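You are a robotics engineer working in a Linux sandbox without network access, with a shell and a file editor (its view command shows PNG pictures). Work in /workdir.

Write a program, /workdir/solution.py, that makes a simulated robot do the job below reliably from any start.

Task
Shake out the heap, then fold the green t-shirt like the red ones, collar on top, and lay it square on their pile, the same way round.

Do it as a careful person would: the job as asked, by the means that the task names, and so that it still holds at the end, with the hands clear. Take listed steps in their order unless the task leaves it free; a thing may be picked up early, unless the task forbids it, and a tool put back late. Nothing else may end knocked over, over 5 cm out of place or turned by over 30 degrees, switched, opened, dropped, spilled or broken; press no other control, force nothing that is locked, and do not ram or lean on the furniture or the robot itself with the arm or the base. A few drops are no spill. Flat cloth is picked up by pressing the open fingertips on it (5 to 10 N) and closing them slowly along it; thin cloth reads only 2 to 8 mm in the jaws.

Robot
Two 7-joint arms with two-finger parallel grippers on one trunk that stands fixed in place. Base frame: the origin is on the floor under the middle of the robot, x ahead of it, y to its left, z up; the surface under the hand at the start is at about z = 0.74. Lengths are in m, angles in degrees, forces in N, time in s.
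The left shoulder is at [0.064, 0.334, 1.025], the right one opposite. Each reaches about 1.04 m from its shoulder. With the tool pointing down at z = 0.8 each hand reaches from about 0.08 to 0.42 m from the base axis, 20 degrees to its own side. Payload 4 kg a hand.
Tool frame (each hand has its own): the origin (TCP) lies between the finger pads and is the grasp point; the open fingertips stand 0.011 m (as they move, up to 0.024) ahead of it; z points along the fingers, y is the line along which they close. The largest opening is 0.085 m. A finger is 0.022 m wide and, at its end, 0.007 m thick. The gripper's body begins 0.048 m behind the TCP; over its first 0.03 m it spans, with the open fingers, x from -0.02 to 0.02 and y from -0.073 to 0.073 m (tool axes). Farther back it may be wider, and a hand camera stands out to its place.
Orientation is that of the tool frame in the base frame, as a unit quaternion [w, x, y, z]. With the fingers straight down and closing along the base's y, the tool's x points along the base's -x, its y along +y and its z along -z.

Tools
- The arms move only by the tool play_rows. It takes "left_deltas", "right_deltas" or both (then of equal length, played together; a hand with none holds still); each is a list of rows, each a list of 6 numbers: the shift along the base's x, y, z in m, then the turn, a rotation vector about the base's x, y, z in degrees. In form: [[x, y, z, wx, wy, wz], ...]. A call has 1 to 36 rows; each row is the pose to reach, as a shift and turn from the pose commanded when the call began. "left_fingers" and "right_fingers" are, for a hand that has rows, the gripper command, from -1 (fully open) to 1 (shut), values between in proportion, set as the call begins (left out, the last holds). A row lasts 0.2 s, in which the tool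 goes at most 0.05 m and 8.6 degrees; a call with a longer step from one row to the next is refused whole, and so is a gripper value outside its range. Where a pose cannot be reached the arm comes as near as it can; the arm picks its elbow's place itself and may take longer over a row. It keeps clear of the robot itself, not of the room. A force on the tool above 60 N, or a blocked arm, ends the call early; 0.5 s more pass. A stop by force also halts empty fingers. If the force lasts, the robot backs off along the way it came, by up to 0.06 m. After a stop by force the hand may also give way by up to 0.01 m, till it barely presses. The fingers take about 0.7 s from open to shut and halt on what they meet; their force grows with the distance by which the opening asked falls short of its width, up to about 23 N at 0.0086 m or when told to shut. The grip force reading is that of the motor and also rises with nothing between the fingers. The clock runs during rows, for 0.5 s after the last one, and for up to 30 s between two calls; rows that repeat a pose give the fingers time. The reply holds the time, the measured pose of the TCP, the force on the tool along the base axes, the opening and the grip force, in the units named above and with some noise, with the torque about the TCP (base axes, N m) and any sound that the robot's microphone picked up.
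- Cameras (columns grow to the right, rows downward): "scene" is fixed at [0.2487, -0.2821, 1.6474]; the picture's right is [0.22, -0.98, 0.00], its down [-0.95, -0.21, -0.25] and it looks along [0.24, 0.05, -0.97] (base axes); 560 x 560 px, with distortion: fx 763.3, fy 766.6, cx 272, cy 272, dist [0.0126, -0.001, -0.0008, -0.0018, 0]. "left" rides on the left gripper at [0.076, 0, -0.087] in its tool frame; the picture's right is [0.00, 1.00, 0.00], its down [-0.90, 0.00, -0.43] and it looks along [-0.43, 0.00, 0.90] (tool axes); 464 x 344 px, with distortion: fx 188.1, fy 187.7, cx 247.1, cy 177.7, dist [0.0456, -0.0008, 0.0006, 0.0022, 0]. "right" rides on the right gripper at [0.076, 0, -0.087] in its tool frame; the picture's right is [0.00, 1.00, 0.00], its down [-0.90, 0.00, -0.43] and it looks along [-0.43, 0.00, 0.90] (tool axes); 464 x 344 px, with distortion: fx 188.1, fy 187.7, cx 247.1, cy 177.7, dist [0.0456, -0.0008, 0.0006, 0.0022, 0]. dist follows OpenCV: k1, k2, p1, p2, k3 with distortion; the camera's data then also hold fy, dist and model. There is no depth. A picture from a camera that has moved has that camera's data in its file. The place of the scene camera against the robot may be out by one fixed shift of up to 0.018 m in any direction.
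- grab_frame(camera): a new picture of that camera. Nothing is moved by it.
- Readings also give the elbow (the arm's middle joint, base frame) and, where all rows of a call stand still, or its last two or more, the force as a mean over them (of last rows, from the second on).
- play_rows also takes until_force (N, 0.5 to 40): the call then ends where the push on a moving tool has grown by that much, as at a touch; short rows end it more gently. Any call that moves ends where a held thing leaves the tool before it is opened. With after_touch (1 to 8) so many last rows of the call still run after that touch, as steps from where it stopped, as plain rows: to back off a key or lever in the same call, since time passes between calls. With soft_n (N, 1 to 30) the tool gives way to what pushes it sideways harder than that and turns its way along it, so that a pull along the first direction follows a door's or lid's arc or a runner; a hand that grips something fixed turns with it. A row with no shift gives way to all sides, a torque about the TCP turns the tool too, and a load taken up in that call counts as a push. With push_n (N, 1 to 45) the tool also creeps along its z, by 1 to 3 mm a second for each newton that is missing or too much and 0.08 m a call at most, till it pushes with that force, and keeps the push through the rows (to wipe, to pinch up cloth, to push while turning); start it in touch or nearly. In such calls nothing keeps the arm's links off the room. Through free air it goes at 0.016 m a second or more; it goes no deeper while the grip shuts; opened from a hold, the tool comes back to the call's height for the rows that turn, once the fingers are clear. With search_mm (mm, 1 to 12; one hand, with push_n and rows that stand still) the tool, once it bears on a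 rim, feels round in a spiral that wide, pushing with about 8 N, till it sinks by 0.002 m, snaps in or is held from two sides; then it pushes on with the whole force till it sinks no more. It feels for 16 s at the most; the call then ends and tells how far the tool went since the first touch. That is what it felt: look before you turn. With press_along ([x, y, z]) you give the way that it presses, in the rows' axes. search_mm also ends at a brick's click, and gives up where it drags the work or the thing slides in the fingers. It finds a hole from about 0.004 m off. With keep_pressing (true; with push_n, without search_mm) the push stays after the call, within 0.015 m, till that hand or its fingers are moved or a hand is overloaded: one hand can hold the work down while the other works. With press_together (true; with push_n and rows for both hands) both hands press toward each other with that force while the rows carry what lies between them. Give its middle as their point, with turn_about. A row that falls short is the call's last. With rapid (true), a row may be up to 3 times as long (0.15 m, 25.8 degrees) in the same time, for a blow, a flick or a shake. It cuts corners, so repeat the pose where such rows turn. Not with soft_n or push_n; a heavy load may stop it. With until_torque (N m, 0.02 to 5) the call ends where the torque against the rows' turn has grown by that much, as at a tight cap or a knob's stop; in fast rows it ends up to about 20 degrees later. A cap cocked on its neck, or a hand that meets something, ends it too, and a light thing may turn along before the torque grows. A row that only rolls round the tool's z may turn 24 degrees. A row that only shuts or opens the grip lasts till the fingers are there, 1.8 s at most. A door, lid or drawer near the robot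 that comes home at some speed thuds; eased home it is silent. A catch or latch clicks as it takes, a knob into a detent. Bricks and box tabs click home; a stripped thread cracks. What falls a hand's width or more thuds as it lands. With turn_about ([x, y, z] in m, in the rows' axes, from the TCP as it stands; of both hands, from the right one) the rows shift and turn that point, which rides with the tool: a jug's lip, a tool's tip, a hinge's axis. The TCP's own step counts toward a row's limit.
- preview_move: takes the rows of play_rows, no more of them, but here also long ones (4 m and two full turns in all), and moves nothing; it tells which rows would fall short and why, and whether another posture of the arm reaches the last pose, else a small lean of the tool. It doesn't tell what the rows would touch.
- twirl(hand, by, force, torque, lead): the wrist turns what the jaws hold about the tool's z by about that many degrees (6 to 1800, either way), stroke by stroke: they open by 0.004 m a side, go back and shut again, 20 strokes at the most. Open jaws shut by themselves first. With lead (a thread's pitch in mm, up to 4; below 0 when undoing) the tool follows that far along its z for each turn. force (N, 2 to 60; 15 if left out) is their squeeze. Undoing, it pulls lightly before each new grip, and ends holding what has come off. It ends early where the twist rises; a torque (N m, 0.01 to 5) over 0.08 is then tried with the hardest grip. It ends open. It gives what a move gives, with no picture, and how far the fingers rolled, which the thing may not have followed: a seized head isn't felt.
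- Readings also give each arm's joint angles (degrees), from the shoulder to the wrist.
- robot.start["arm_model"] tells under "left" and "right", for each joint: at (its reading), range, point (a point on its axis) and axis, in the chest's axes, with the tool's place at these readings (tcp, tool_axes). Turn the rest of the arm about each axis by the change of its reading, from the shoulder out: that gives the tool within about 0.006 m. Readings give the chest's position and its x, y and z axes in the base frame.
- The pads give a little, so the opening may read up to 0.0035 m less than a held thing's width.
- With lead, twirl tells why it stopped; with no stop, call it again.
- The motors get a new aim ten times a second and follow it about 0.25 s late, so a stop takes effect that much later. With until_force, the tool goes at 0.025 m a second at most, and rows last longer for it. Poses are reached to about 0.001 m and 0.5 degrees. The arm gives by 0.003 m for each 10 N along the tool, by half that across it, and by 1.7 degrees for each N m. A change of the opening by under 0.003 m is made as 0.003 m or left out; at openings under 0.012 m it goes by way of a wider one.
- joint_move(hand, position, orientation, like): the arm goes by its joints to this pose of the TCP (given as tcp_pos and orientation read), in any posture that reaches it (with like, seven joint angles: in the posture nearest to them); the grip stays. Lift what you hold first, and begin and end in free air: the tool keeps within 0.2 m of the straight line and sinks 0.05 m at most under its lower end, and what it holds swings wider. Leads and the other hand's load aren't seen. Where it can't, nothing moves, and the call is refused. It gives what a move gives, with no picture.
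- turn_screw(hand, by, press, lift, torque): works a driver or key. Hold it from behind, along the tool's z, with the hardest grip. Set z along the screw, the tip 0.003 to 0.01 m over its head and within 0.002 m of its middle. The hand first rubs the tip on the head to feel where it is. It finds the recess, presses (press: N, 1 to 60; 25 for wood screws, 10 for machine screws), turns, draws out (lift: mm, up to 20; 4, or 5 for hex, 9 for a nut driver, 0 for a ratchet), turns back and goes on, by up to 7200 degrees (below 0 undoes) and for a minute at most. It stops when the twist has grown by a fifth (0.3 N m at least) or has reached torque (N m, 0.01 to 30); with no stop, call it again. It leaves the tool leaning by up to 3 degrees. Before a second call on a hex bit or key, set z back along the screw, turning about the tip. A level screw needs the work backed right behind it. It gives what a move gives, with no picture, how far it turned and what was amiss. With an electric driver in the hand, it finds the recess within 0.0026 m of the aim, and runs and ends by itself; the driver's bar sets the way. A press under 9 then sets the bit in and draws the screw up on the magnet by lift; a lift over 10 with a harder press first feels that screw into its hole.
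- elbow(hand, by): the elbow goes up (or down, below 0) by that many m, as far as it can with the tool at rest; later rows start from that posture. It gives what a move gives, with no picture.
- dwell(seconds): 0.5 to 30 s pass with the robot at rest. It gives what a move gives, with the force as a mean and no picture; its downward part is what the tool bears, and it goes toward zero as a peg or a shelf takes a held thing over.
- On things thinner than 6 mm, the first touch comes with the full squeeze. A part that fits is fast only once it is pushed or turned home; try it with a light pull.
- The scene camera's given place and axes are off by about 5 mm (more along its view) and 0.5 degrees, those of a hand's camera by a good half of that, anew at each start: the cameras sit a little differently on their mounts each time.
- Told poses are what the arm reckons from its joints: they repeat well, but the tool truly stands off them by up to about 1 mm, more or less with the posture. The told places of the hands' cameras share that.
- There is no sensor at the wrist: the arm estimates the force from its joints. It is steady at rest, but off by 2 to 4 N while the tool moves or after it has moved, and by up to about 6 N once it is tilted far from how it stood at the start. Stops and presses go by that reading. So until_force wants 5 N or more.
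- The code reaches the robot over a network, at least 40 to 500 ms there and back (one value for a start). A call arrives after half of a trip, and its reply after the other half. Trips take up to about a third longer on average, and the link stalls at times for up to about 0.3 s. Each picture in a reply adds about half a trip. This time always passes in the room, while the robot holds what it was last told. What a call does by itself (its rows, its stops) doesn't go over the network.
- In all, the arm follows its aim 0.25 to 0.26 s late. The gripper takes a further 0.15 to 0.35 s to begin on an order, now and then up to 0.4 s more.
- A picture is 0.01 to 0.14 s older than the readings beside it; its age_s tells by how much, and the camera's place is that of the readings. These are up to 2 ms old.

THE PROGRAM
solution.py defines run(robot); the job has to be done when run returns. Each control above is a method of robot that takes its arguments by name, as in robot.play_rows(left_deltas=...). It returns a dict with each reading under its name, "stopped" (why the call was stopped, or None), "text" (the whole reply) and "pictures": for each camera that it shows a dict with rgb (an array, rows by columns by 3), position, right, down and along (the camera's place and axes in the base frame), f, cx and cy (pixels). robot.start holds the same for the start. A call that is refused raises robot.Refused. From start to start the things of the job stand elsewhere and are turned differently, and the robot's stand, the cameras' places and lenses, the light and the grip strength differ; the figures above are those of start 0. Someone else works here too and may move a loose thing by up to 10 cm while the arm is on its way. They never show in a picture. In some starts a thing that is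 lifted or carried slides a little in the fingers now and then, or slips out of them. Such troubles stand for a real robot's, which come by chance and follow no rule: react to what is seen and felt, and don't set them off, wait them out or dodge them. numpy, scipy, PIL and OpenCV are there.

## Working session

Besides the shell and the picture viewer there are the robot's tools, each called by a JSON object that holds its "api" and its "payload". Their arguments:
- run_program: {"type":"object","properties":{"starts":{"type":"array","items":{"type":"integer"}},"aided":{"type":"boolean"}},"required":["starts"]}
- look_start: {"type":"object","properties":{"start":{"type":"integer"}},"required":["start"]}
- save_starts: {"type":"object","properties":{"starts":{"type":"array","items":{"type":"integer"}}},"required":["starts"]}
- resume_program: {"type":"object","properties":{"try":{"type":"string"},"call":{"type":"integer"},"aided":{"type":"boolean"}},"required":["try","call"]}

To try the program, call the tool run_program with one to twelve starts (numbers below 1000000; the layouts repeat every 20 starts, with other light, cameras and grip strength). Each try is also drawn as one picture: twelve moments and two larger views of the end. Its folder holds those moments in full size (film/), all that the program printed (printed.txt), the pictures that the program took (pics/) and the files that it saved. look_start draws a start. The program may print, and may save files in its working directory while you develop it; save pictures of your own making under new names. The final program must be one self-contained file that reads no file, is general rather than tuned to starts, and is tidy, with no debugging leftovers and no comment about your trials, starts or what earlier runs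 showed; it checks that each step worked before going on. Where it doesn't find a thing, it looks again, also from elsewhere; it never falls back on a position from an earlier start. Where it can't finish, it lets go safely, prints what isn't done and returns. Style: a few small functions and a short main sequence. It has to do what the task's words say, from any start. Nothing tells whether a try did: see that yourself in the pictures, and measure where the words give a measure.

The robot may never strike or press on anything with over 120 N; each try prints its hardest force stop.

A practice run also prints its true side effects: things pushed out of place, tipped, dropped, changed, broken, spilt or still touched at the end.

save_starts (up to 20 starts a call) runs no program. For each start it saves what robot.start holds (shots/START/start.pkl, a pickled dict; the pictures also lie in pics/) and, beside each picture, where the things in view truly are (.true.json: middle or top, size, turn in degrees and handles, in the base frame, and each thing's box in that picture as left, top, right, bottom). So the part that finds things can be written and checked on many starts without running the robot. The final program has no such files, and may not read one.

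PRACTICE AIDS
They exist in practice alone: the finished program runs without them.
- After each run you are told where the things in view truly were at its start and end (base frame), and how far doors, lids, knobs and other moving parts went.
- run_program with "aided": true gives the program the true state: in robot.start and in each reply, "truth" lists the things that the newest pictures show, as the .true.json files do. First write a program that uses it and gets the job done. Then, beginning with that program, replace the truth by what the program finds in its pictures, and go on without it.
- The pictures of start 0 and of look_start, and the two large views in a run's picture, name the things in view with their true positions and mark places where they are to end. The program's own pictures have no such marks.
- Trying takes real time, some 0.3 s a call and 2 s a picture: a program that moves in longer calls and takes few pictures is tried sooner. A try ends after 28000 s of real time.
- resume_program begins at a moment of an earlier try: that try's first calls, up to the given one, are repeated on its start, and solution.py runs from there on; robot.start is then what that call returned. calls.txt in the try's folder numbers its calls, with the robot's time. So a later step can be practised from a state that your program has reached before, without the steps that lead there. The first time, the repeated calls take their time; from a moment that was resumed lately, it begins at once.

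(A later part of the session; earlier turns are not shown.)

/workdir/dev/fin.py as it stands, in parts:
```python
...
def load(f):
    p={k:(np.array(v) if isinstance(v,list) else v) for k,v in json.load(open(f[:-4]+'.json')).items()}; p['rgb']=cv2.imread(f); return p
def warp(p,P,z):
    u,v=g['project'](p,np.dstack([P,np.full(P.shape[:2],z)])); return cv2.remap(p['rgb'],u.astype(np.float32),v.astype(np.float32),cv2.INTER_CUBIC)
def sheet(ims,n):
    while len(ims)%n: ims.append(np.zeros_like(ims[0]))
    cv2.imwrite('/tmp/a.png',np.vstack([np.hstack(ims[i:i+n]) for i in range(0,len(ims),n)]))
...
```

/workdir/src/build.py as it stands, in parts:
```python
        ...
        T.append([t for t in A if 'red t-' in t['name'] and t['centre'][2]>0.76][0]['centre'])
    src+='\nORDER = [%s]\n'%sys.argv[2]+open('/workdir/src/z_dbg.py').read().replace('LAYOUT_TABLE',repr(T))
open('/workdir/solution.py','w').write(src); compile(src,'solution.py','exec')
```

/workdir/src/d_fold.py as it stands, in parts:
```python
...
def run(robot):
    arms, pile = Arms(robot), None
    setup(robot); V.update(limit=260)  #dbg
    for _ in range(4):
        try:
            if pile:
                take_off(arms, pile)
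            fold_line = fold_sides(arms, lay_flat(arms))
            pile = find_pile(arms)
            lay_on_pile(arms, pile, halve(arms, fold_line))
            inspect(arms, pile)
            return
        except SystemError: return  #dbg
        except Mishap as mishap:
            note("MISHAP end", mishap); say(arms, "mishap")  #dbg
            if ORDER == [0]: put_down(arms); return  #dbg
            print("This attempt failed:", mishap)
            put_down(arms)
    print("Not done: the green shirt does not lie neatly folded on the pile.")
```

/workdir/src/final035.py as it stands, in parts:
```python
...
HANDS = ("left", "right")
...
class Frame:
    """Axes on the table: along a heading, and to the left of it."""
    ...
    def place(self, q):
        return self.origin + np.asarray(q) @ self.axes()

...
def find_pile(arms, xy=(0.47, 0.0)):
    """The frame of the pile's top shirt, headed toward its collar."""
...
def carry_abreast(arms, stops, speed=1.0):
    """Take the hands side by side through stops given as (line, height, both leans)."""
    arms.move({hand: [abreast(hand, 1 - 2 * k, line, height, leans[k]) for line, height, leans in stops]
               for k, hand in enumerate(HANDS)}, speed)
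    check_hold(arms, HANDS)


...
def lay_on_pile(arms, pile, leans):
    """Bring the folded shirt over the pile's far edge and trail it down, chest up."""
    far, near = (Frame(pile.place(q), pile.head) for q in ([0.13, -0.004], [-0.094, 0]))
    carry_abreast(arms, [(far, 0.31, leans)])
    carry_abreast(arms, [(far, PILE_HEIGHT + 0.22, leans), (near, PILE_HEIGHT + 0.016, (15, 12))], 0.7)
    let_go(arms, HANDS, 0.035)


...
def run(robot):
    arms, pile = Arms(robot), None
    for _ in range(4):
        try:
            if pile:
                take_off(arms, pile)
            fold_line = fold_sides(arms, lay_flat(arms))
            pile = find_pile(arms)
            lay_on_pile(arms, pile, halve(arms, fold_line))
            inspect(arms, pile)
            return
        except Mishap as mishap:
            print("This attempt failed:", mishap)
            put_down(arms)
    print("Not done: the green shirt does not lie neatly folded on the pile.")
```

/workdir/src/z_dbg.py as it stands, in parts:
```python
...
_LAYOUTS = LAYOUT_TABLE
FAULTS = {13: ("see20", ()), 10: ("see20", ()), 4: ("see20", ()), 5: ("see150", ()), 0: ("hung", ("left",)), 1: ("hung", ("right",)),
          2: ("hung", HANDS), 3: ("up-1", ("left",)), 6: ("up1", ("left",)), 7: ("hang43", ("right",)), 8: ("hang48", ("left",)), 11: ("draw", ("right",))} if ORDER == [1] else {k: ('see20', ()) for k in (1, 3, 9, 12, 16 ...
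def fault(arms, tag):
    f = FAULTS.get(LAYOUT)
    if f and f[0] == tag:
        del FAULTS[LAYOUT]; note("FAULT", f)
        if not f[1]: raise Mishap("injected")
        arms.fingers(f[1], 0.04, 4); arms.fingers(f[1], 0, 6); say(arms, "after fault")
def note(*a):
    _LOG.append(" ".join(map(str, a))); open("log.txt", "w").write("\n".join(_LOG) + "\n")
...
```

View /tmp/a.png

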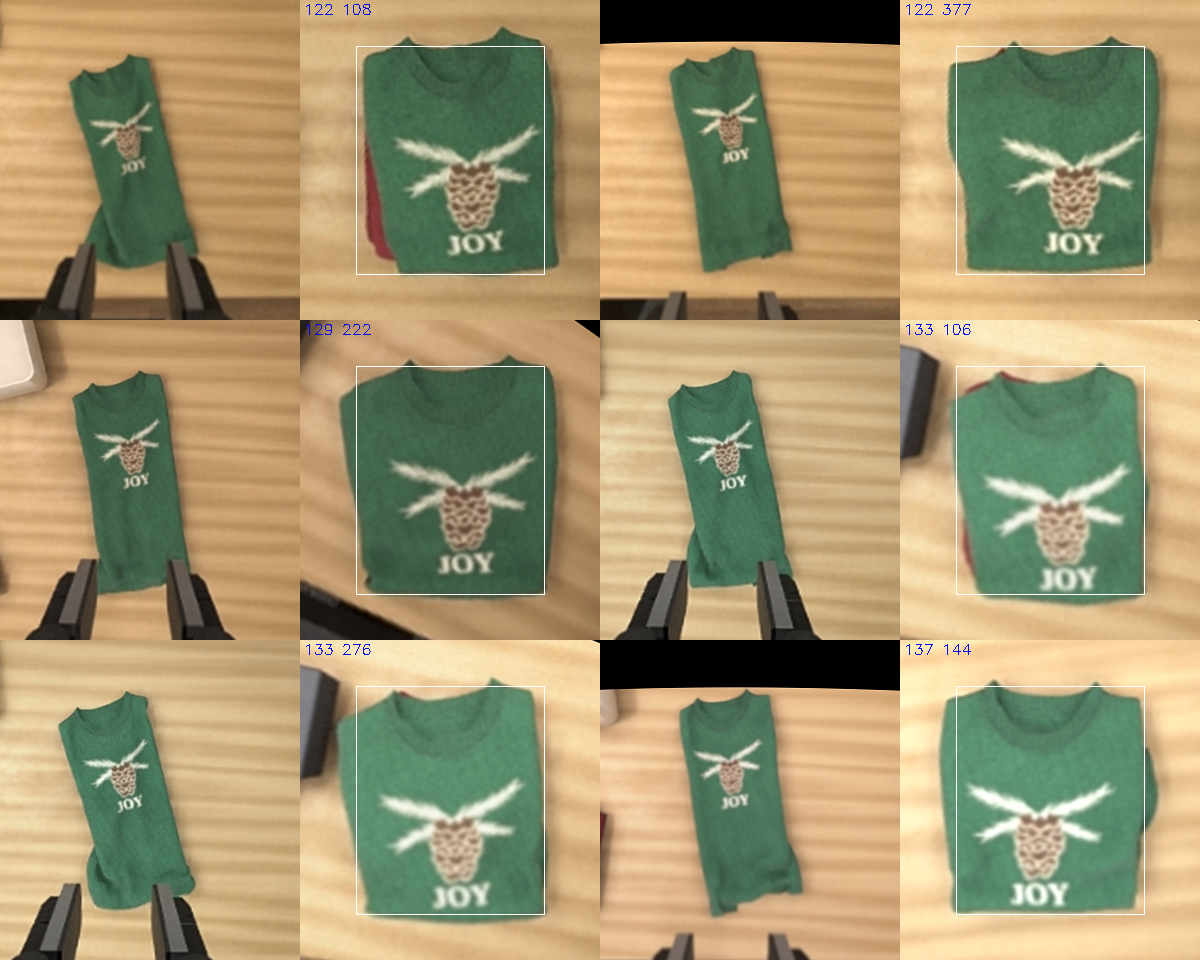

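```bash
cd /workdir; cat runs/035_start133/printed.txt; head -5 runs/035_start133/calls.txt | cut -c1-250; ls runs/035_start133; ls runs/035_start133/pics | grep png | tr '\n' ' '
```

```text
This attempt failed: the fold is not neat
This attempt failed: the fold is not neat
Shaking out again: the cloth is not in the fingers
1 3.4 s play_rows
2 3.6 s grab_frame
3 5.9 s play_rows
4 10.3 s play_rows
5 12.3 s play_rows
calls.txt
film
film.png
pics
printed.txt
solution.py
000_left.png 000_right.png 000_scene.png 002_right.png 016_left.png 034_right.png 051_right.png 053_right.png 067_right.png 070_right.png 083_right.png 085_right.png 087_left.png 090_left.png 106_left.png 111_left.png 122_right.png 135_left.png 142_left.png 156_right.png 169_right.png 183_right.png 194_left.png 208_right.png 221_right.png 233_right.png 235_right.png 246_right.png 257_right.png 259_right.png 261_left.png 263_left.png 276_left.png 280_left.png 290_right.png 301_left.png 315_left.png 327_right.png 340_right.png 354_right.png 364_left.png 378_right.png 391_right.png 402_right.png 405_right.png 417_right.png 429_right.png 438_right.png 450_right.png 463_right.png 474_right.png 476_right.png 487_right.png 497_right.png 499_right.png 501_left.png 503_left.png 517_left.png 
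```

```bash
cd /workdir/src; cmp ../solution.py final035.py && echo same; python - <<'E'
s=open('d_fold.py').read()
a="""    carry_abreast(arms, [(far, 0.31, leans)])
"""
assert s.count(a)==1
s=s.replace(a,a+"""    fault(arms, "far")  #dbg
""")
a="""            pile = find_pile(arms)
"""
s=s.replace(a,a+"""            if LAYOUT in SHIFTS: pile = Frame(pile.place(SHIFTS.pop(LAYOUT)), pile.head); note("FAULT shift")  #dbg
""")
s=s.replace("V.update(limit=260)","V.update(limit=300)")
open('d_fold.py','w').write(s)
z=open('z_dbg.py').read()
i=z.index('FAULTS = {'); j=z.index('def fault')
z=z[:i]+'''FAULTS = {0: ("far", ("left",)), 1: ("far", ("right",)), 3: ("far", HANDS), 4: ("far", HANDS), 7: ("hung", ("left",)), 18: ("hung", ("right",)),
          14: ("up-1", ("left",)), 8: ("up1", ("right",)), 10: ("up-1", ("right",))} if ORDER == [1] else {}
SHIFTS = {6: (0, -0.08), 9: (0.08, 0), 12: (-0.03, 0.07)} if ORDER == [1] else {}
'''+z[j:]
open('z_dbg.py','w').write(z)
E
python build.py final 0 a_base.py b_see.py c_act.py d_fold.py; cmp ../solution.py final035.py && echo final-unchanged; python build.py dev 1 a_base.py b_see.py c_act.py d_fold.py; cd /tmp/dry; python /workdir/dev/t3.py 4 6 | tail -3; python /workdir/dev/t3.py 4 0 | tail -3
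```

```text
same
final-unchanged
This attempt failed: the fold is not neat
near arms 0.13 [ 0.37 -0.51  0.88] [ 0.69 -0.44  0.89] ['move', 'turn_under', 'w', 'fold_sides']
dry ok 254.89999999999986
near arms 0.13 [ 0.37 -0.51  0.88] [ 0.69 -0.44  0.89] ['move', 'turn_under', 'w', 'fold_sides']
dry ok 123.60000000000004
```

```bash
cd /workdir; sed -n '225,345p' runs/035_start133/calls.txt | awk '{printf "%s:%s:%s ", $1,$2,substr($4,1,4)}'; echo; python - <<'E'
import sys; sys.path.insert(0,'/workdir/dev')
from fin import *
u,v=np.meshgrid(np.arange(260),np.arange(220)); P=np.dstack([0.92-v*.0037,0.05-u*.0037]); ims=[]
for f in sorted(glob.glob('runs/035_start133/pics/*t.png')):
    b=os.path.basename(f)
    if 280<=int(b[:3])<=463:
        m=warp(load(f),P,0.743); cv2.putText(m,b[:5],(3,14),0,0.5,(255,0,0),1); ims.append(m)
sheet(ims,5)
E
```

```text
225:565.0:play 226:566.6:play 227:567.9:play 228:571.8:play 229:574.7:join 230:574.9:grab 231:576.5:play 232:577.6:play 233:578.8:play 234:579.0:grab 235:581.0:play 236:585.4:play 237:587.4:play 238:588.9:play 239:596.2:play 240:597.6:play 241:598.7:play 242:601.3:play 243:601.6:grab 244:603.8:play 245:608.2:play 246:610.1:play 247:615.9:play 248:617.6:play 249:620.4:play 250:623.2:play 251:627.9:play 252:630.0:play 253:630.2:grab 254:633.1:play 255:634.4:play 256:635.6:play 257:637.8:play 258:642.3:play 259:644.2:play 260:645.8:play 261:648.3:play 262:651.7:play 263:655.2:play 264:659.5:play 265:662.3:play 266:662.6:grab 267:664.5:play 268:669.7:play 269:671.6:play 270:674.1:play 271:677.3:play 272:679.8:play 273:684.7:play 274:687.0:play 275:688.2:play 276:690.7:play 277:690.9:grab 278:693.4:play 279:697.8:play 280:699.8:play 281:701.8:play 282:703.4:play 283:706.9:play 284:709.3:play 285:714.0:play 286:716.3:play 287:718.3:play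 288:721.4:play 289:721.6:grab 290:725.5:play 291:730.6:play 292:732.6:play 293:734.6:play 294:740.3:play 295:744.5:play 296:747.2:play 297:752.0:play 298:754.3:play 299:755.5:play 300:758.2:play 301:760.5:join 302:760.8:grab 303:763.0:play 304:767.4:play 305:769.5:play 306:771.8:play 307:773.5:play 308:777.3:play 309:780.0:play 310:785.0:play 311:787.0:play 312:787.2:grab 313:788.7:play 314:794.0:play 315:796.0:play 316:797.9:play 317:803.7:play 318:807.0:play 319:809.7:play 320:814.4:play 321:816.8:play 322:818.7:play 323:821.7:play 324:824.1:join 325:824.4:grab 326:827.8:play 327:832.9:play 328:834.9:play 329:836.8:play 330:842.5:play 331:845.7:play 332:849.0:play 333:853.7:play 334:856.0:play 335:857.4:play 336:860.5:play 337:860.7:grab 338:863.4:play 339:868.5:play 340:870.4:play 341:876.2:play 342:879.8:play 343:882.6:play 344:887.7:play 345:889.3:play 
```

View /tmp/a.png

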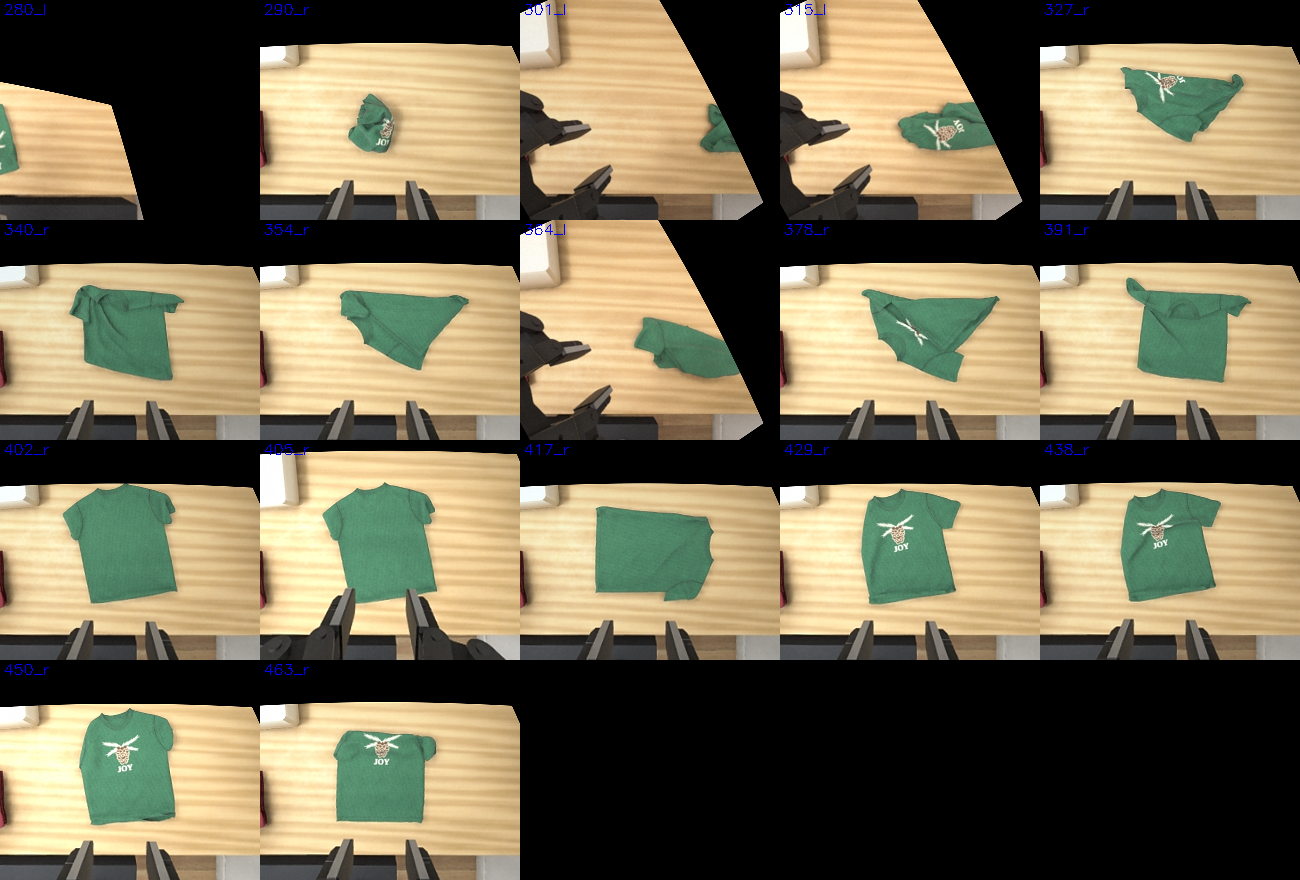

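{"api": "run_program", "payload": {"starts": [180,181,183,184,186,187,188,189,190,192,194,198], "aided": true}}

```text
start 180: the program ran to its end; ended at 307 s after 125 calls; force stops 0; side effects: none; picture: runs/036_start180/film.png
truly, at the start (base frame, m): green t-shirt middle [0.492, -0.402, 0.77], its own corners (two of the hem, then the upper outer ends) [[0.562, -0.394, 0.742], [0.507, -0.401, 0.741], [0.455, -0.301, 0.741], [0.551, -0.478, 0.741]], the middle of its top edge [0.405, -0.376, 0.744], 20% lying open; folded red t-shirt middle [0.497, -0.013, 0.771], turned -83.0 degrees; folded red t-shirt middle [0.509, -0.004, 0.75], turned -86.0 degrees; address label middle [0.408, 0.26, 0.815], turned -90.0 degrees; shirt basket middle [0.823, 0.018, 0.782], turned -97.0 degrees; label feeder middle [0.451, 0.26, 0.777], turned -90.0 degrees
truly, at the end (base frame, m): green t-shirt middle [0.599, -0.445, 0.755], its own corners (two of the hem, then the upper outer ends) [[0.455, -0.349, 0.742], [0.618, -0.269, 0.743], [0.651, -0.264, 0.744], [0.495, -0.599, 0.759]], the middle of its top edge [0.607, -0.507, 0.763], 37% lying open; label feeder middle [0.451, 0.26, 0.777], turned -90.0 degrees; folded red t-shirt middle [0.497, -0.013, 0.771], turned -83.0 degrees; folded red t-shirt middle [0.509, -0.004, 0.75], turned -86.0 degrees
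truly, parts that move: red mailer right inner wall turns from 90 (shut) to 0 (open) degrees: 0 at the start, 0 to 0 on the way, 0 at the end; red mailer right back ear turns from 90 (shut) to 0 (open) degrees: 0 at the start, 0 to 0 on the way, 0 at the end; red mailer right lid wing turns from 90 (shut) to 0 (open) degrees: 0 at the start, 0 to 0 on the way, 0 at the end; red mailer right wall top turns from 90 (shut) to 0 (open) degrees: 0 at the start, 0 to 0 on the way, 0 at the end; red mailer right outer wall turns from 90 (shut) to 0 (open) degrees: -0 at the start, -0 to -0 on the way, -0 at the end; red mailer right front ear turns from 90 (shut) to 0 (open) degrees: -0 at the start, -0 to -0 on the way, -0 at the end
This attempt failed: the cloth is not in the fingers

start 181: the program ran to its end; ended at 315 s after 118 calls; force stops 0; side effects: none; picture: runs/036_start181/film.png
truly, at the start (base frame, m): green t-shirt middle [0.492, -0.402, 0.77], its own corners (two of the hem, then the upper outer ends) [[0.562, -0.394, 0.742], [0.507, -0.401, 0.741], [0.455, -0.301, 0.741], [0.551, -0.478, 0.741]], the middle of its top edge [0.405, -0.376, 0.744], 20% lying open; folded red t-shirt middle [0.429, 0.012, 0.771], turned -70.0 degrees; folded red t-shirt middle [0.437, 0.021, 0.75], turned -73.0 degrees; address label middle [0.408, 0.26, 0.815], turned -90.0 degrees; label feeder middle [0.451, 0.26, 0.777], turned -90.0 degrees
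truly, at the end (base frame, m): green t-shirt middle [0.577, -0.478, 0.752], its own corners (two of the hem, then the upper outer ends) [[0.642, -0.274, 0.741], [0.59, -0.271, 0.752], [0.407, -0.513, 0.748], [0.65, -0.534, 0.741]], the middle of its top edge [0.586, -0.661, 0.741], 47% lying open; label feeder middle [0.451, 0.26, 0.777], turned -90.0 degrees; folded red t-shirt middle [0.429, 0.012, 0.771], turned -70.0 degrees; folded red t-shirt middle [0.437, 0.021, 0.75], turned -73.0 degrees
truly, parts that move: red mailer right inner wall turns from 90 (shut) to 0 (open) degrees: 0 at the start, 0 to 0 on the way, 0 at the end; red mailer right wall top turns from 90 (shut) to 0 (open) degrees: 0 at the start, 0 to 0 on the way, 0 at the end; red mailer right outer wall turns from 90 (shut) to 0 (open) degrees: -0 at the start, -0 to -0 on the way, -0 at the end; red mailer right back ear turns from 90 (shut) to 0 (open) degrees: 0 at the start, 0 to 0 on the way, 0 at the end; red mailer right lid wing turns from 90 (shut) to 0 (open) degrees: 0 at the start, 0 to 0 on the way, 0 at the end; red mailer right front ear turns from 90 (shut) to 0 (open) degrees: -0 at the start, -0 to -0 on the way, -0 at the end
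This attempt failed: the cloth is not in the fingers

start 183: the program ran to its end; ended at 323 s after 121 calls; force stops 0; side effects: none; picture: runs/036_start183/film.png
truly, at the start (base frame, m): green t-shirt middle [0.491, -0.303, 0.77], its own corners (two of the hem, then the upper outer ends) [[0.562, -0.295, 0.742], [0.507, -0.301, 0.741], [0.455, -0.201, 0.741], [0.551, -0.378, 0.741]], the middle of its top edge [0.405, -0.276, 0.744], 20% lying open; folded red t-shirt middle [0.46, 0.074, 0.771], turned -97.0 degrees; folded red t-shirt middle [0.47, 0.071, 0.75], turned -99.0 degrees; shirt basket middle [0.792, 0.06, 0.782], turned -81.0 degrees
truly, at the end (base frame, m): green t-shirt middle [0.565, -0.495, 0.748], its own corners (two of the hem, then the upper outer ends) [[0.41, -0.588, 0.75], [0.351, -0.392, 0.742], [0.642, -0.254, 0.748], [0.614, -0.599, 0.755]], the middle of its top edge [0.662, -0.416, 0.747], 61% lying open; folded red t-shirt middle [0.452, 0.075, 0.771], turned -96.0 degrees; folded red t-shirt middle [0.463, 0.072, 0.75], turned -99.0 degrees
truly, parts that move: red mailer right inner wall turns from 90 (shut) to 0 (open) degrees: 0 at the start, 0 to 0 on the way, 0 at the end; red mailer right wall top turns from 90 (shut) to 0 (open) degrees: 0 at the start, 0 to 0 on the way, 0 at the end; red mailer right outer wall turns from 90 (shut) to 0 (open) degrees: -0 at the start, -0 to -0 on the way, -0 at the end; red mailer right back ear turns from 90 (shut) to 0 (open) degrees: 0 at the start, 0 to 0 on the way, 0 at the end; red mailer right front ear turns from 90 (shut) to 0 (open) degrees: -0 at the start, -0 to -0 on the way, -0 at the end
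This attempt failed: the cloth is not in the fingers

start 184: the program ran to its end; ended at 378 s after 129 calls; force stops 0; side effects: none; picture: runs/036_start184/film.png
truly, at the start (base frame, m): green t-shirt middle [0.609, -0.427, 0.77], its own corners (two of the hem, then the upper outer ends) [[0.539, -0.435, 0.742], [0.594, -0.429, 0.741], [0.645, -0.529, 0.741], [0.549, -0.352, 0.741]], the middle of its top edge [0.695, -0.454, 0.744], 20% lying open; address label middle [0.508, 0.21, 0.815], turned -90.0 degrees; folded red t-shirt middle [0.58, -0.047, 0.771], turned -62.0 degrees; folded red t-shirt middle [0.586, -0.043, 0.75], turned -64.0 degrees; label feeder middle [0.551, 0.21, 0.777], turned -90.0 degrees
truly, at the end (base frame, m): green t-shirt middle [0.475, -0.376, 0.774], its own corners (two of the hem, then the upper outer ends) [[0.383, -0.389, 0.742], [0.442, -0.445, 0.741], [0.498, -0.358, 0.741], [0.442, -0.293, 0.745]], the middle of its top edge [0.571, -0.372, 0.746], 20% lying open; address label middle [0.508, 0.21, 0.815], turned -90.0 degrees; label feeder middle [0.551, 0.21, 0.777], turned -90.0 degrees; red mailer right inner wall middle [0.461, 0.349, 0.741], turned to 0.0 degrees (shut 90.0, open 0.0); red mailer right wall top middle [0.461, 0.38, 0.741], turned to 0.0 degrees (shut 90.0, open 0.0); red mailer right outer wall middle [0.461, 0.413, 0.741], turned to -0.0 degrees (shut 90.0, open 0.0); red mailer right front ear middle [0.377, 0.42, 0.741], turned to -0.0 degrees (shut 90.0, open 0.0); red mailer right back ear middle [0.545, 0.42, 0.741], turned to 0.0 degrees (shut 90.0, open 0.0); red mailer right lid wing middle [0.631, 0.432, 0.741], turned to 0.0 degrees (shut 90.0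, open 0.0); red mailer middle [0.461, 0.53, 0.741], turned -90.0 degrees; red mailer front wall middle [0.376, 0.53, 0.741], turned to 0.0 degrees (shut 90.0, open 0.0); folded red t-shirt middle [0.574, -0.048, 0.771], turned -63.0 degrees; folded red t-shirt middle [0.582, -0.044, 0.75], turned -65.0 degrees
truly, parts that move: red mailer right inner wall turns from 90 (shut) to 0 (open) degrees: 0 at the start, 0 to 0 on the way, 0 at the end; red mailer right wall top turns from 90 (shut) to 0 (open) degrees: 0 at the start, 0 to 0 on the way, 0 at the end; red mailer right outer wall turns from 90 (shut) to 0 (open) degrees: -0 at the start, -0 to -0 on the way, -0 at the end; red mailer right front ear turns from 90 (shut) to 0 (open) degrees: -0 at the start, -0 to -0 on the way, -0 at the end; red mailer right back ear turns from 90 (shut) to 0 (open) degrees: 0 at the start, 0 to 0 on the way, 0 at the end; red mailer right lid wing turns from 90 (shut) to 0 (open) degrees: 0 at the start, 0 to 0 on the way, 0 at the end; red mailer front wall turns from 90 (shut) to 0 (open) degrees: 0 at the start, 0 to 0 on the way, 0 at the end
This attempt failed: the cloth is not in the fingers

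start 186: the program ran to its end; ended at 303 s after 105 calls; force stops 0; side effects: none; picture: runs/036_start186/film.png
truly, at the start (base frame, m): green t-shirt middle [0.609, -0.277, 0.77], its own corners (two of the hem, then the upper outer ends) [[0.538, -0.285, 0.742], [0.593, -0.279, 0.741], [0.645, -0.379, 0.741], [0.549, -0.202, 0.741]], the middle of its top edge [0.695, -0.304, 0.744], 20% lying open; folded red t-shirt middle [0.493, 0.029, 0.771], turned -65.0 degrees; folded red t-shirt middle [0.5, 0.035, 0.75], turned -68.0 degrees; address label middle [0.508, 0.36, 0.815], turned -90.0 degrees
truly, at the end (base frame, m): green t-shirt middle [0.546, -0.461, 0.747], its own corners (two of the hem, then the upper outer ends) [[0.389, -0.321, 0.741], [0.328, -0.615, 0.745], [0.616, -0.696, 0.764], [0.703, -0.29, 0.759]], the middle of its top edge [0.57, -0.449, 0.752], 71% lying open; folded red t-shirt middle [0.493, 0.029, 0.771], turned -65.0 degrees; folded red t-shirt middle [0.5, 0.035, 0.75], turned -68.0 degrees
truly, parts that move: red mailer right inner wall turns from 90 (shut) to 0 (open) degrees: 0 at the start, 0 to 0 on the way, 0 at the end
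This attempt failed: stopped in row 3 (left hand): the held thing left the tool; the commanded pose is now the measured one

start 187: the program ran to its end; ended at 307 s after 121 calls; force stops 0; side effects: none; picture: runs/036_start187/film.png
truly, at the start (base frame, m): green t-shirt middle [0.492, -0.402, 0.77], its own corners (two of the hem, then the upper outer ends) [[0.562, -0.394, 0.742], [0.507, -0.401, 0.741], [0.455, -0.301, 0.741], [0.551, -0.478, 0.741]], the middle of its top edge [0.405, -0.376, 0.744], 20% lying open; folded red t-shirt middle [0.408, 0.059, 0.771], turned -96.0 degrees; folded red t-shirt middle [0.418, 0.056, 0.75], turned -98.0 degrees; address label middle [0.408, 0.26, 0.815], turned -90.0 degrees; label feeder middle [0.451, 0.26, 0.777], turned -90.0 degrees
truly, at the end (base frame, m): green t-shirt middle [0.557, -0.483, 0.753], its own corners (two of the hem, then the upper outer ends) [[0.423, -0.528, 0.774], [0.557, -0.595, 0.741], [0.431, -0.582, 0.744], [0.66, -0.266, 0.76]], the middle of its top edge [0.458, -0.393, 0.75], 42% lying open; label feeder middle [0.451, 0.26, 0.777], turned -90.0 degrees; folded red t-shirt middle [0.408, 0.059, 0.771], turned -96.0 degrees; folded red t-shirt middle [0.418, 0.056, 0.75], turned -98.0 degrees
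truly, parts that move: red mailer right lid wing turns from 90 (shut) to 0 (open) degrees: 0 at the start, 0 to 0 on the way, 0 at the end; red mailer right inner wall turns from 90 (shut) to 0 (open) degrees: 0 at the start, 0 to 0 on the way, 0 at the end; red mailer right wall top turns from 90 (shut) to 0 (open) degrees: 0 at the start, 0 to 0 on the way, 0 at the end; red mailer right outer wall turns from 90 (shut) to 0 (open) degrees: -0 at the start, -0 to -0 on the way, -0 at the end; red mailer right back ear turns from 90 (shut) to 0 (open) degrees: 0 at the start, 0 to 0 on the way, 0 at the end; red mailer right front ear turns from 90 (shut) to 0 (open) degrees: -0 at the start, -0 to -0 on the way, -0 at the end
This attempt failed: the cloth is not in the fingers

start 188: the program ran to its end; ended at 353 s after 134 calls; force stops 0; side effects: none; picture: runs/036_start188/film.png
truly, at the start (base frame, m): green t-shirt middle [0.491, -0.303, 0.77], its own corners (two of the hem, then the upper outer ends) [[0.562, -0.295, 0.742], [0.507, -0.301, 0.741], [0.455, -0.201, 0.741], [0.551, -0.378, 0.741]], the middle of its top edge [0.405, -0.276, 0.744], 20% lying open; folded red t-shirt middle [0.435, 0.06, 0.771], turned -100.0 degrees; folded red t-shirt middle [0.445, 0.057, 0.75], turned -102.0 degrees; shirt basket middle [0.796, 0.092, 0.782], turned -76.0 degrees
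truly, at the end (base frame, m): green t-shirt middle [0.584, -0.5, 0.754], its own corners (two of the hem, then the upper outer ends) [[0.659, -0.257, 0.75], [0.588, -0.322, 0.747], [0.619, -0.552, 0.741], [0.431, -0.511, 0.748]], the middle of its top edge [0.596, -0.693, 0.758], 43% lying open; folded red t-shirt middle [0.435, 0.06, 0.771], turned -100.0 degrees; folded red t-shirt middle [0.445, 0.057, 0.75], turned -102.0 degrees
This attempt failed: the cloth is not in the fingers

start 189: the program ran to its end; ended at 351 s after 139 calls; force stops 0; side effects: none; picture: runs/036_start189/film.png
truly, at the start (base frame, m): green t-shirt middle [0.509, -0.377, 0.77], its own corners (two of the hem, then the upper outer ends) [[0.438, -0.385, 0.742], [0.493, -0.379, 0.741], [0.545, -0.479, 0.741], [0.449, -0.302, 0.741]], the middle of its top edge [0.595, -0.404, 0.744], 20% lying open; folded red t-shirt middle [0.377, -0.014, 0.771], turned -66.0 degrees; folded red t-shirt middle [0.385, -0.008, 0.75], turned -68.0 degrees
truly, at the end (base frame, m): green t-shirt middle [0.588, -0.433, 0.751], its own corners (two of the hem, then the upper outer ends) [[0.509, -0.49, 0.76], [0.629, -0.627, 0.77], [0.488, -0.355, 0.741], [0.553, -0.231, 0.748]], the middle of its top edge [0.678, -0.274, 0.751], 43% lying open; label feeder middle [0.451, 0.26, 0.777], turned -90.0 degrees; folded red t-shirt middle [0.377, -0.014, 0.771], turned -66.0 degrees; folded red t-shirt middle [0.385, -0.008, 0.75], turned -68.0 degrees
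truly, parts that move: red mailer right inner wall turns from 90 (shut) to 0 (open) degrees: 0 at the start, 0 to 0 on the way, 0 at the end; red mailer right back ear turns from 90 (shut) to 0 (open) degrees: 0 at the start, 0 to 0 on the way, 0 at the end; red mailer right lid wing turns from 90 (shut) to 0 (open) degrees: 0 at the start, 0 to 0 on the way, 0 at the end; red mailer right wall top turns from 90 (shut) to 0 (open) degrees: 0 at the start, 0 to 0 on the way, 0 at the end; red mailer right outer wall turns from 90 (shut) to 0 (open) degrees: -0 at the start, -0 to -0 on the way, -0 at the end; red mailer right front ear turns from 90 (shut) to 0 (open) degrees: -0 at the start, -0 to -0 on the way, -0 at the end
This attempt failed: the shirt does not cover the pile with its chest up

start 190: the program ran to its end; ended at 304 s after 118 calls; force stops 0; side effects: none; picture: runs/036_start190/film.png
truly, at the start (base frame, m): green t-shirt middle [0.509, -0.377, 0.77], its own corners (two of the hem, then the upper outer ends) [[0.438, -0.385, 0.742], [0.493, -0.379, 0.741], [0.545, -0.479, 0.741], [0.449, -0.302, 0.741]], the middle of its top edge [0.595, -0.404, 0.744], 20% lying open; folded red t-shirt middle [0.465, -0.105, 0.771], turned -99.0 degrees; folded red t-shirt middle [0.475, -0.108, 0.75], turned -102.0 degrees; address label middle [0.408, 0.26, 0.815], turned -90.0 degrees; label feeder middle [0.451, 0.26, 0.777], turned -90.0 degrees; shirt basket middle [0.799, -0.015, 0.782], turned -91.0 degrees
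truly, at the end (base frame, m): green t-shirt middle [0.534, -0.408, 0.748], its own corners (two of the hem, then the upper outer ends) [[0.321, -0.565, 0.742], [0.334, -0.245, 0.743], [0.636, -0.189, 0.743], [0.627, -0.57, 0.752]], the middle of its top edge [0.59, -0.41, 0.742], 73% lying open; label feeder middle [0.451, 0.26, 0.777], turned -90.0 degrees
This attempt failed: the cloth is not in the fingers

start 192: the program ran to its end; ended at 305 s after 126 calls; force stops 0; side effects: none; picture: runs/036_start192/film.png
truly, at the start (base frame, m): green t-shirt middle [0.541, -0.353, 0.77], its own corners (two of the hem, then the upper outer ends) [[0.612, -0.345, 0.742], [0.557, -0.351, 0.741], [0.505, -0.251, 0.741], [0.601, -0.428, 0.741]], the middle of its top edge [0.455, -0.326, 0.744], 20% lying open; folded red t-shirt middle [0.522, 0.028, 0.771], turned -89.0 degrees; folded red t-shirt middle [0.532, 0.032, 0.75], turned -92.0 degrees; address label middle [0.458, 0.31, 0.815], turned -90.0 degrees
truly, at the end (base frame, m): green t-shirt middle [0.541, -0.503, 0.75], its own corners (two of the hem, then the upper outer ends) [[0.636, -0.645, 0.752], [0.482, -0.531, 0.742], [0.655, -0.264, 0.75], [0.366, -0.623, 0.748]], the middle of its top edge [0.447, -0.376, 0.742], 56% lying open; address label middle [0.458, 0.31, 0.815], turned -90.0 degrees; label feeder middle [0.501, 0.31, 0.777], turned -90.0 degrees; folded red t-shirt middle [0.522, 0.028, 0.771], turned -89.0 degrees; red mailer right inner wall middle [0.411, 0.448, 0.741], turned to 0.0 degrees (shut 90.0, open 0.0); folded red t-shirt middle [0.532, 0.032, 0.75], turned -92.0 degrees; red mailer right wall top middle [0.411, 0.48, 0.741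], turned to 0.0 degrees (shut 90.0, open 0.0); red mailer right outer wall middle [0.411, 0.512, 0.741], turned to -0.0 degrees (shut 90.0, open 0.0); red mailer right back ear middle [0.495, 0.52, 0.741], turned to 0.0 degrees (shut 90.0, open 0.0); red mailer right front ear middle [0.327, 0.52, 0.741], turned to -0.0 degrees (shut 90.0, open 0.0)
truly, parts that move: red mailer right inner wall turns from 90 (shut) to 0 (open) degrees: 0 at the start, 0 to 0 on the way, 0 at the end; red mailer right wall top turns from 90 (shut) to 0 (open) degrees: 0 at the start, 0 to 0 on the way, 0 at the end; red mailer right outer wall turns from 90 (shut) to 0 (open) degrees: -0 at the start, -0 to -0 on the way, -0 at the end; red mailer right back ear turns from 90 (shut) to 0 (open) degrees: 0 at the start, 0 to 0 on the way, 0 at the end; red mailer right front ear turns from 90 (shut) to 0 (open) degrees: -0 at the start, -0 to -0 on the way, -0 at the end; red mailer right lid wing turns from 90 (shut) to 0 (open) degrees: 0 at the start, 0 to 0 on the way, 0 at the end
This attempt failed: the shirt does not cover the pile with its chest up

start 194: the program ran to its end; ended at 382 s after 152 calls; force stops 0; side effects: none; picture: runs/036_start194/film.png
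truly, at the start (base frame, m): green t-shirt middle [0.509, -0.377, 0.77], its own corners (two of the hem, then the upper outer ends) [[0.438, -0.385, 0.742], [0.493, -0.379, 0.741], [0.545, -0.479, 0.741], [0.449, -0.302, 0.741]], the middle of its top edge [0.595, -0.404, 0.744], 20% lying open; folded red t-shirt middle [0.447, -0.019, 0.771], turned -99.0 degrees; folded red t-shirt middle [0.457, -0.022, 0.75], turned -102.0 degrees; shirt basket middle [0.83, -0.014, 0.782], turned -91.0 degrees; address label middle [0.408, 0.26, 0.815], turned -90.0 degrees; label feeder middle [0.451, 0.26, 0.777], turned -90.0 degrees
truly, at the end (base frame, m): green t-shirt middle [0.467, -0.39, 0.771], its own corners (two of the hem, then the upper outer ends) [[0.492, -0.311, 0.752], [0.496, -0.391, 0.741], [0.531, -0.404, 0.792], [0.527, -0.399, 0.766]], the middle of its top edge [0.563, -0.384, 0.753], 20% lying open; address label middle [0.408, 0.26, 0.815], turned -90.0 degrees; label feeder middle [0.451, 0.26, 0.777], turned -90.0 degrees; red mailer right inner wall middle [0.361, 0.398, 0.741], turned to 0.0 degrees (shut 90.0, open 0.0); red mailer right wall top middle [0.361, 0.43, 0.741], turned to 0.0 degrees (shut 90.0, open 0.0); folded red t-shirt middle [0.447, -0.019, 0.771], turned -99.0 degrees; red mailer right outer wall middle [0.361, 0.463, 0.741], turned to -0.0 degrees (shut 90.0, open 0.0); red mailer right back ear middle [0.445, 0.47, 0.741], turned to 0.0 degrees (shut 90.0, open 0.0); folded red t-shirt middle [0.457, -0.022, 0.75], turned -102.0 degrees; red mailer right lid wing middle [0.531, 0.482, 0.741], turned to 0.0 degrees (shut 90.0, open 0.0); red mailer right front ear middle [0.277, 0.47, 0.741], turned to -0.0 degrees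 (shut 90.0, open 0.0)
truly, parts that move: red mailer right inner wall turns from 90 (shut) to 0 (open) degrees: 0 at the start, 0 to 0 on the way, 0 at the end; red mailer right wall top turns from 90 (shut) to 0 (open) degrees: 0 at the start, 0 to 0 on the way, 0 at the end; red mailer right outer wall turns from 90 (shut) to 0 (open) degrees: -0 at the start, -0 to -0 on the way, -0 at the end; red mailer right back ear turns from 90 (shut) to 0 (open) degrees: 0 at the start, 0 to 0 on the way, 0 at the end; red mailer right front ear turns from 90 (shut) to 0 (open) degrees: -0 at the start, -0 to -0 on the way, -0 at the end; red mailer right lid wing turns from 90 (shut) to 0 (open) degrees: 0 at the start, 0 to 0 on the way, 0 at the end
This attempt failed: the cloth is not in the fingers
This attempt failed: the fold is not neat

start 198: the program ran to its end; ended at 368 s after 136 calls; force stops 0; side effects: none; picture: runs/036_start198/film.png
truly, at the start (base frame, m): green t-shirt middle [0.509, -0.377, 0.77], its own corners (two of the hem, then the upper outer ends) [[0.438, -0.385, 0.742], [0.493, -0.379, 0.741], [0.545, -0.479, 0.741], [0.449, -0.302, 0.741]], the middle of its top edge [0.595, -0.404, 0.744], 20% lying open; folded red t-shirt middle [0.43, -0.078, 0.771], turned -60.0 degrees; folded red t-shirt middle [0.436, -0.073, 0.75], turned -62.0 degrees; address label middle [0.408, 0.26, 0.815], turned -90.0 degrees
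truly, at the end (base frame, m): green t-shirt middle [0.533, -0.496, 0.747], its own corners (two of the hem, then the upper outer ends) [[0.665, -0.249, 0.754], [0.44, -0.468, 0.755], [0.599, -0.638, 0.755], [0.35, -0.361, 0.745]], the middle of its top edge [0.409, -0.613, 0.742], 63% lying open; label feeder middle [0.451, 0.26, 0.777], turned -90.0 degrees; folded red t-shirt middle [0.43, -0.078, 0.771], turned -60.0 degrees; folded red t-shirt middle [0.436, -0.073, 0.75], turned -62.0 degrees
truly, parts that move: red mailer right inner wall turns from 90 (shut) to 0 (open) degrees: 0 at the start, 0 to 0 on the way, 0 at the end; red mailer right wall top turns from 90 (shut) to 0 (open) degrees: 0 at the start, 0 to 0 on the way, 0 at the end; red mailer right outer wall turns from 90 (shut) to 0 (open) degrees: -0 at the start, -0 to -0 on the way, -0 at the end; red mailer right back ear turns from 90 (shut) to 0 (open) degrees: 0 at the start, 0 to 0 on the way, 0 at the end; red mailer right lid wing turns from 90 (shut) to 0 (open) degrees: 0 at the start, 0 to 0 on the way, 0 at the end; red mailer right front ear turns from 90 (shut) to 0 (open) degrees: -0 at the start, -0 to -0 on the way, -0 at the end
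This attempt failed: the cloth is not in the fingers
```

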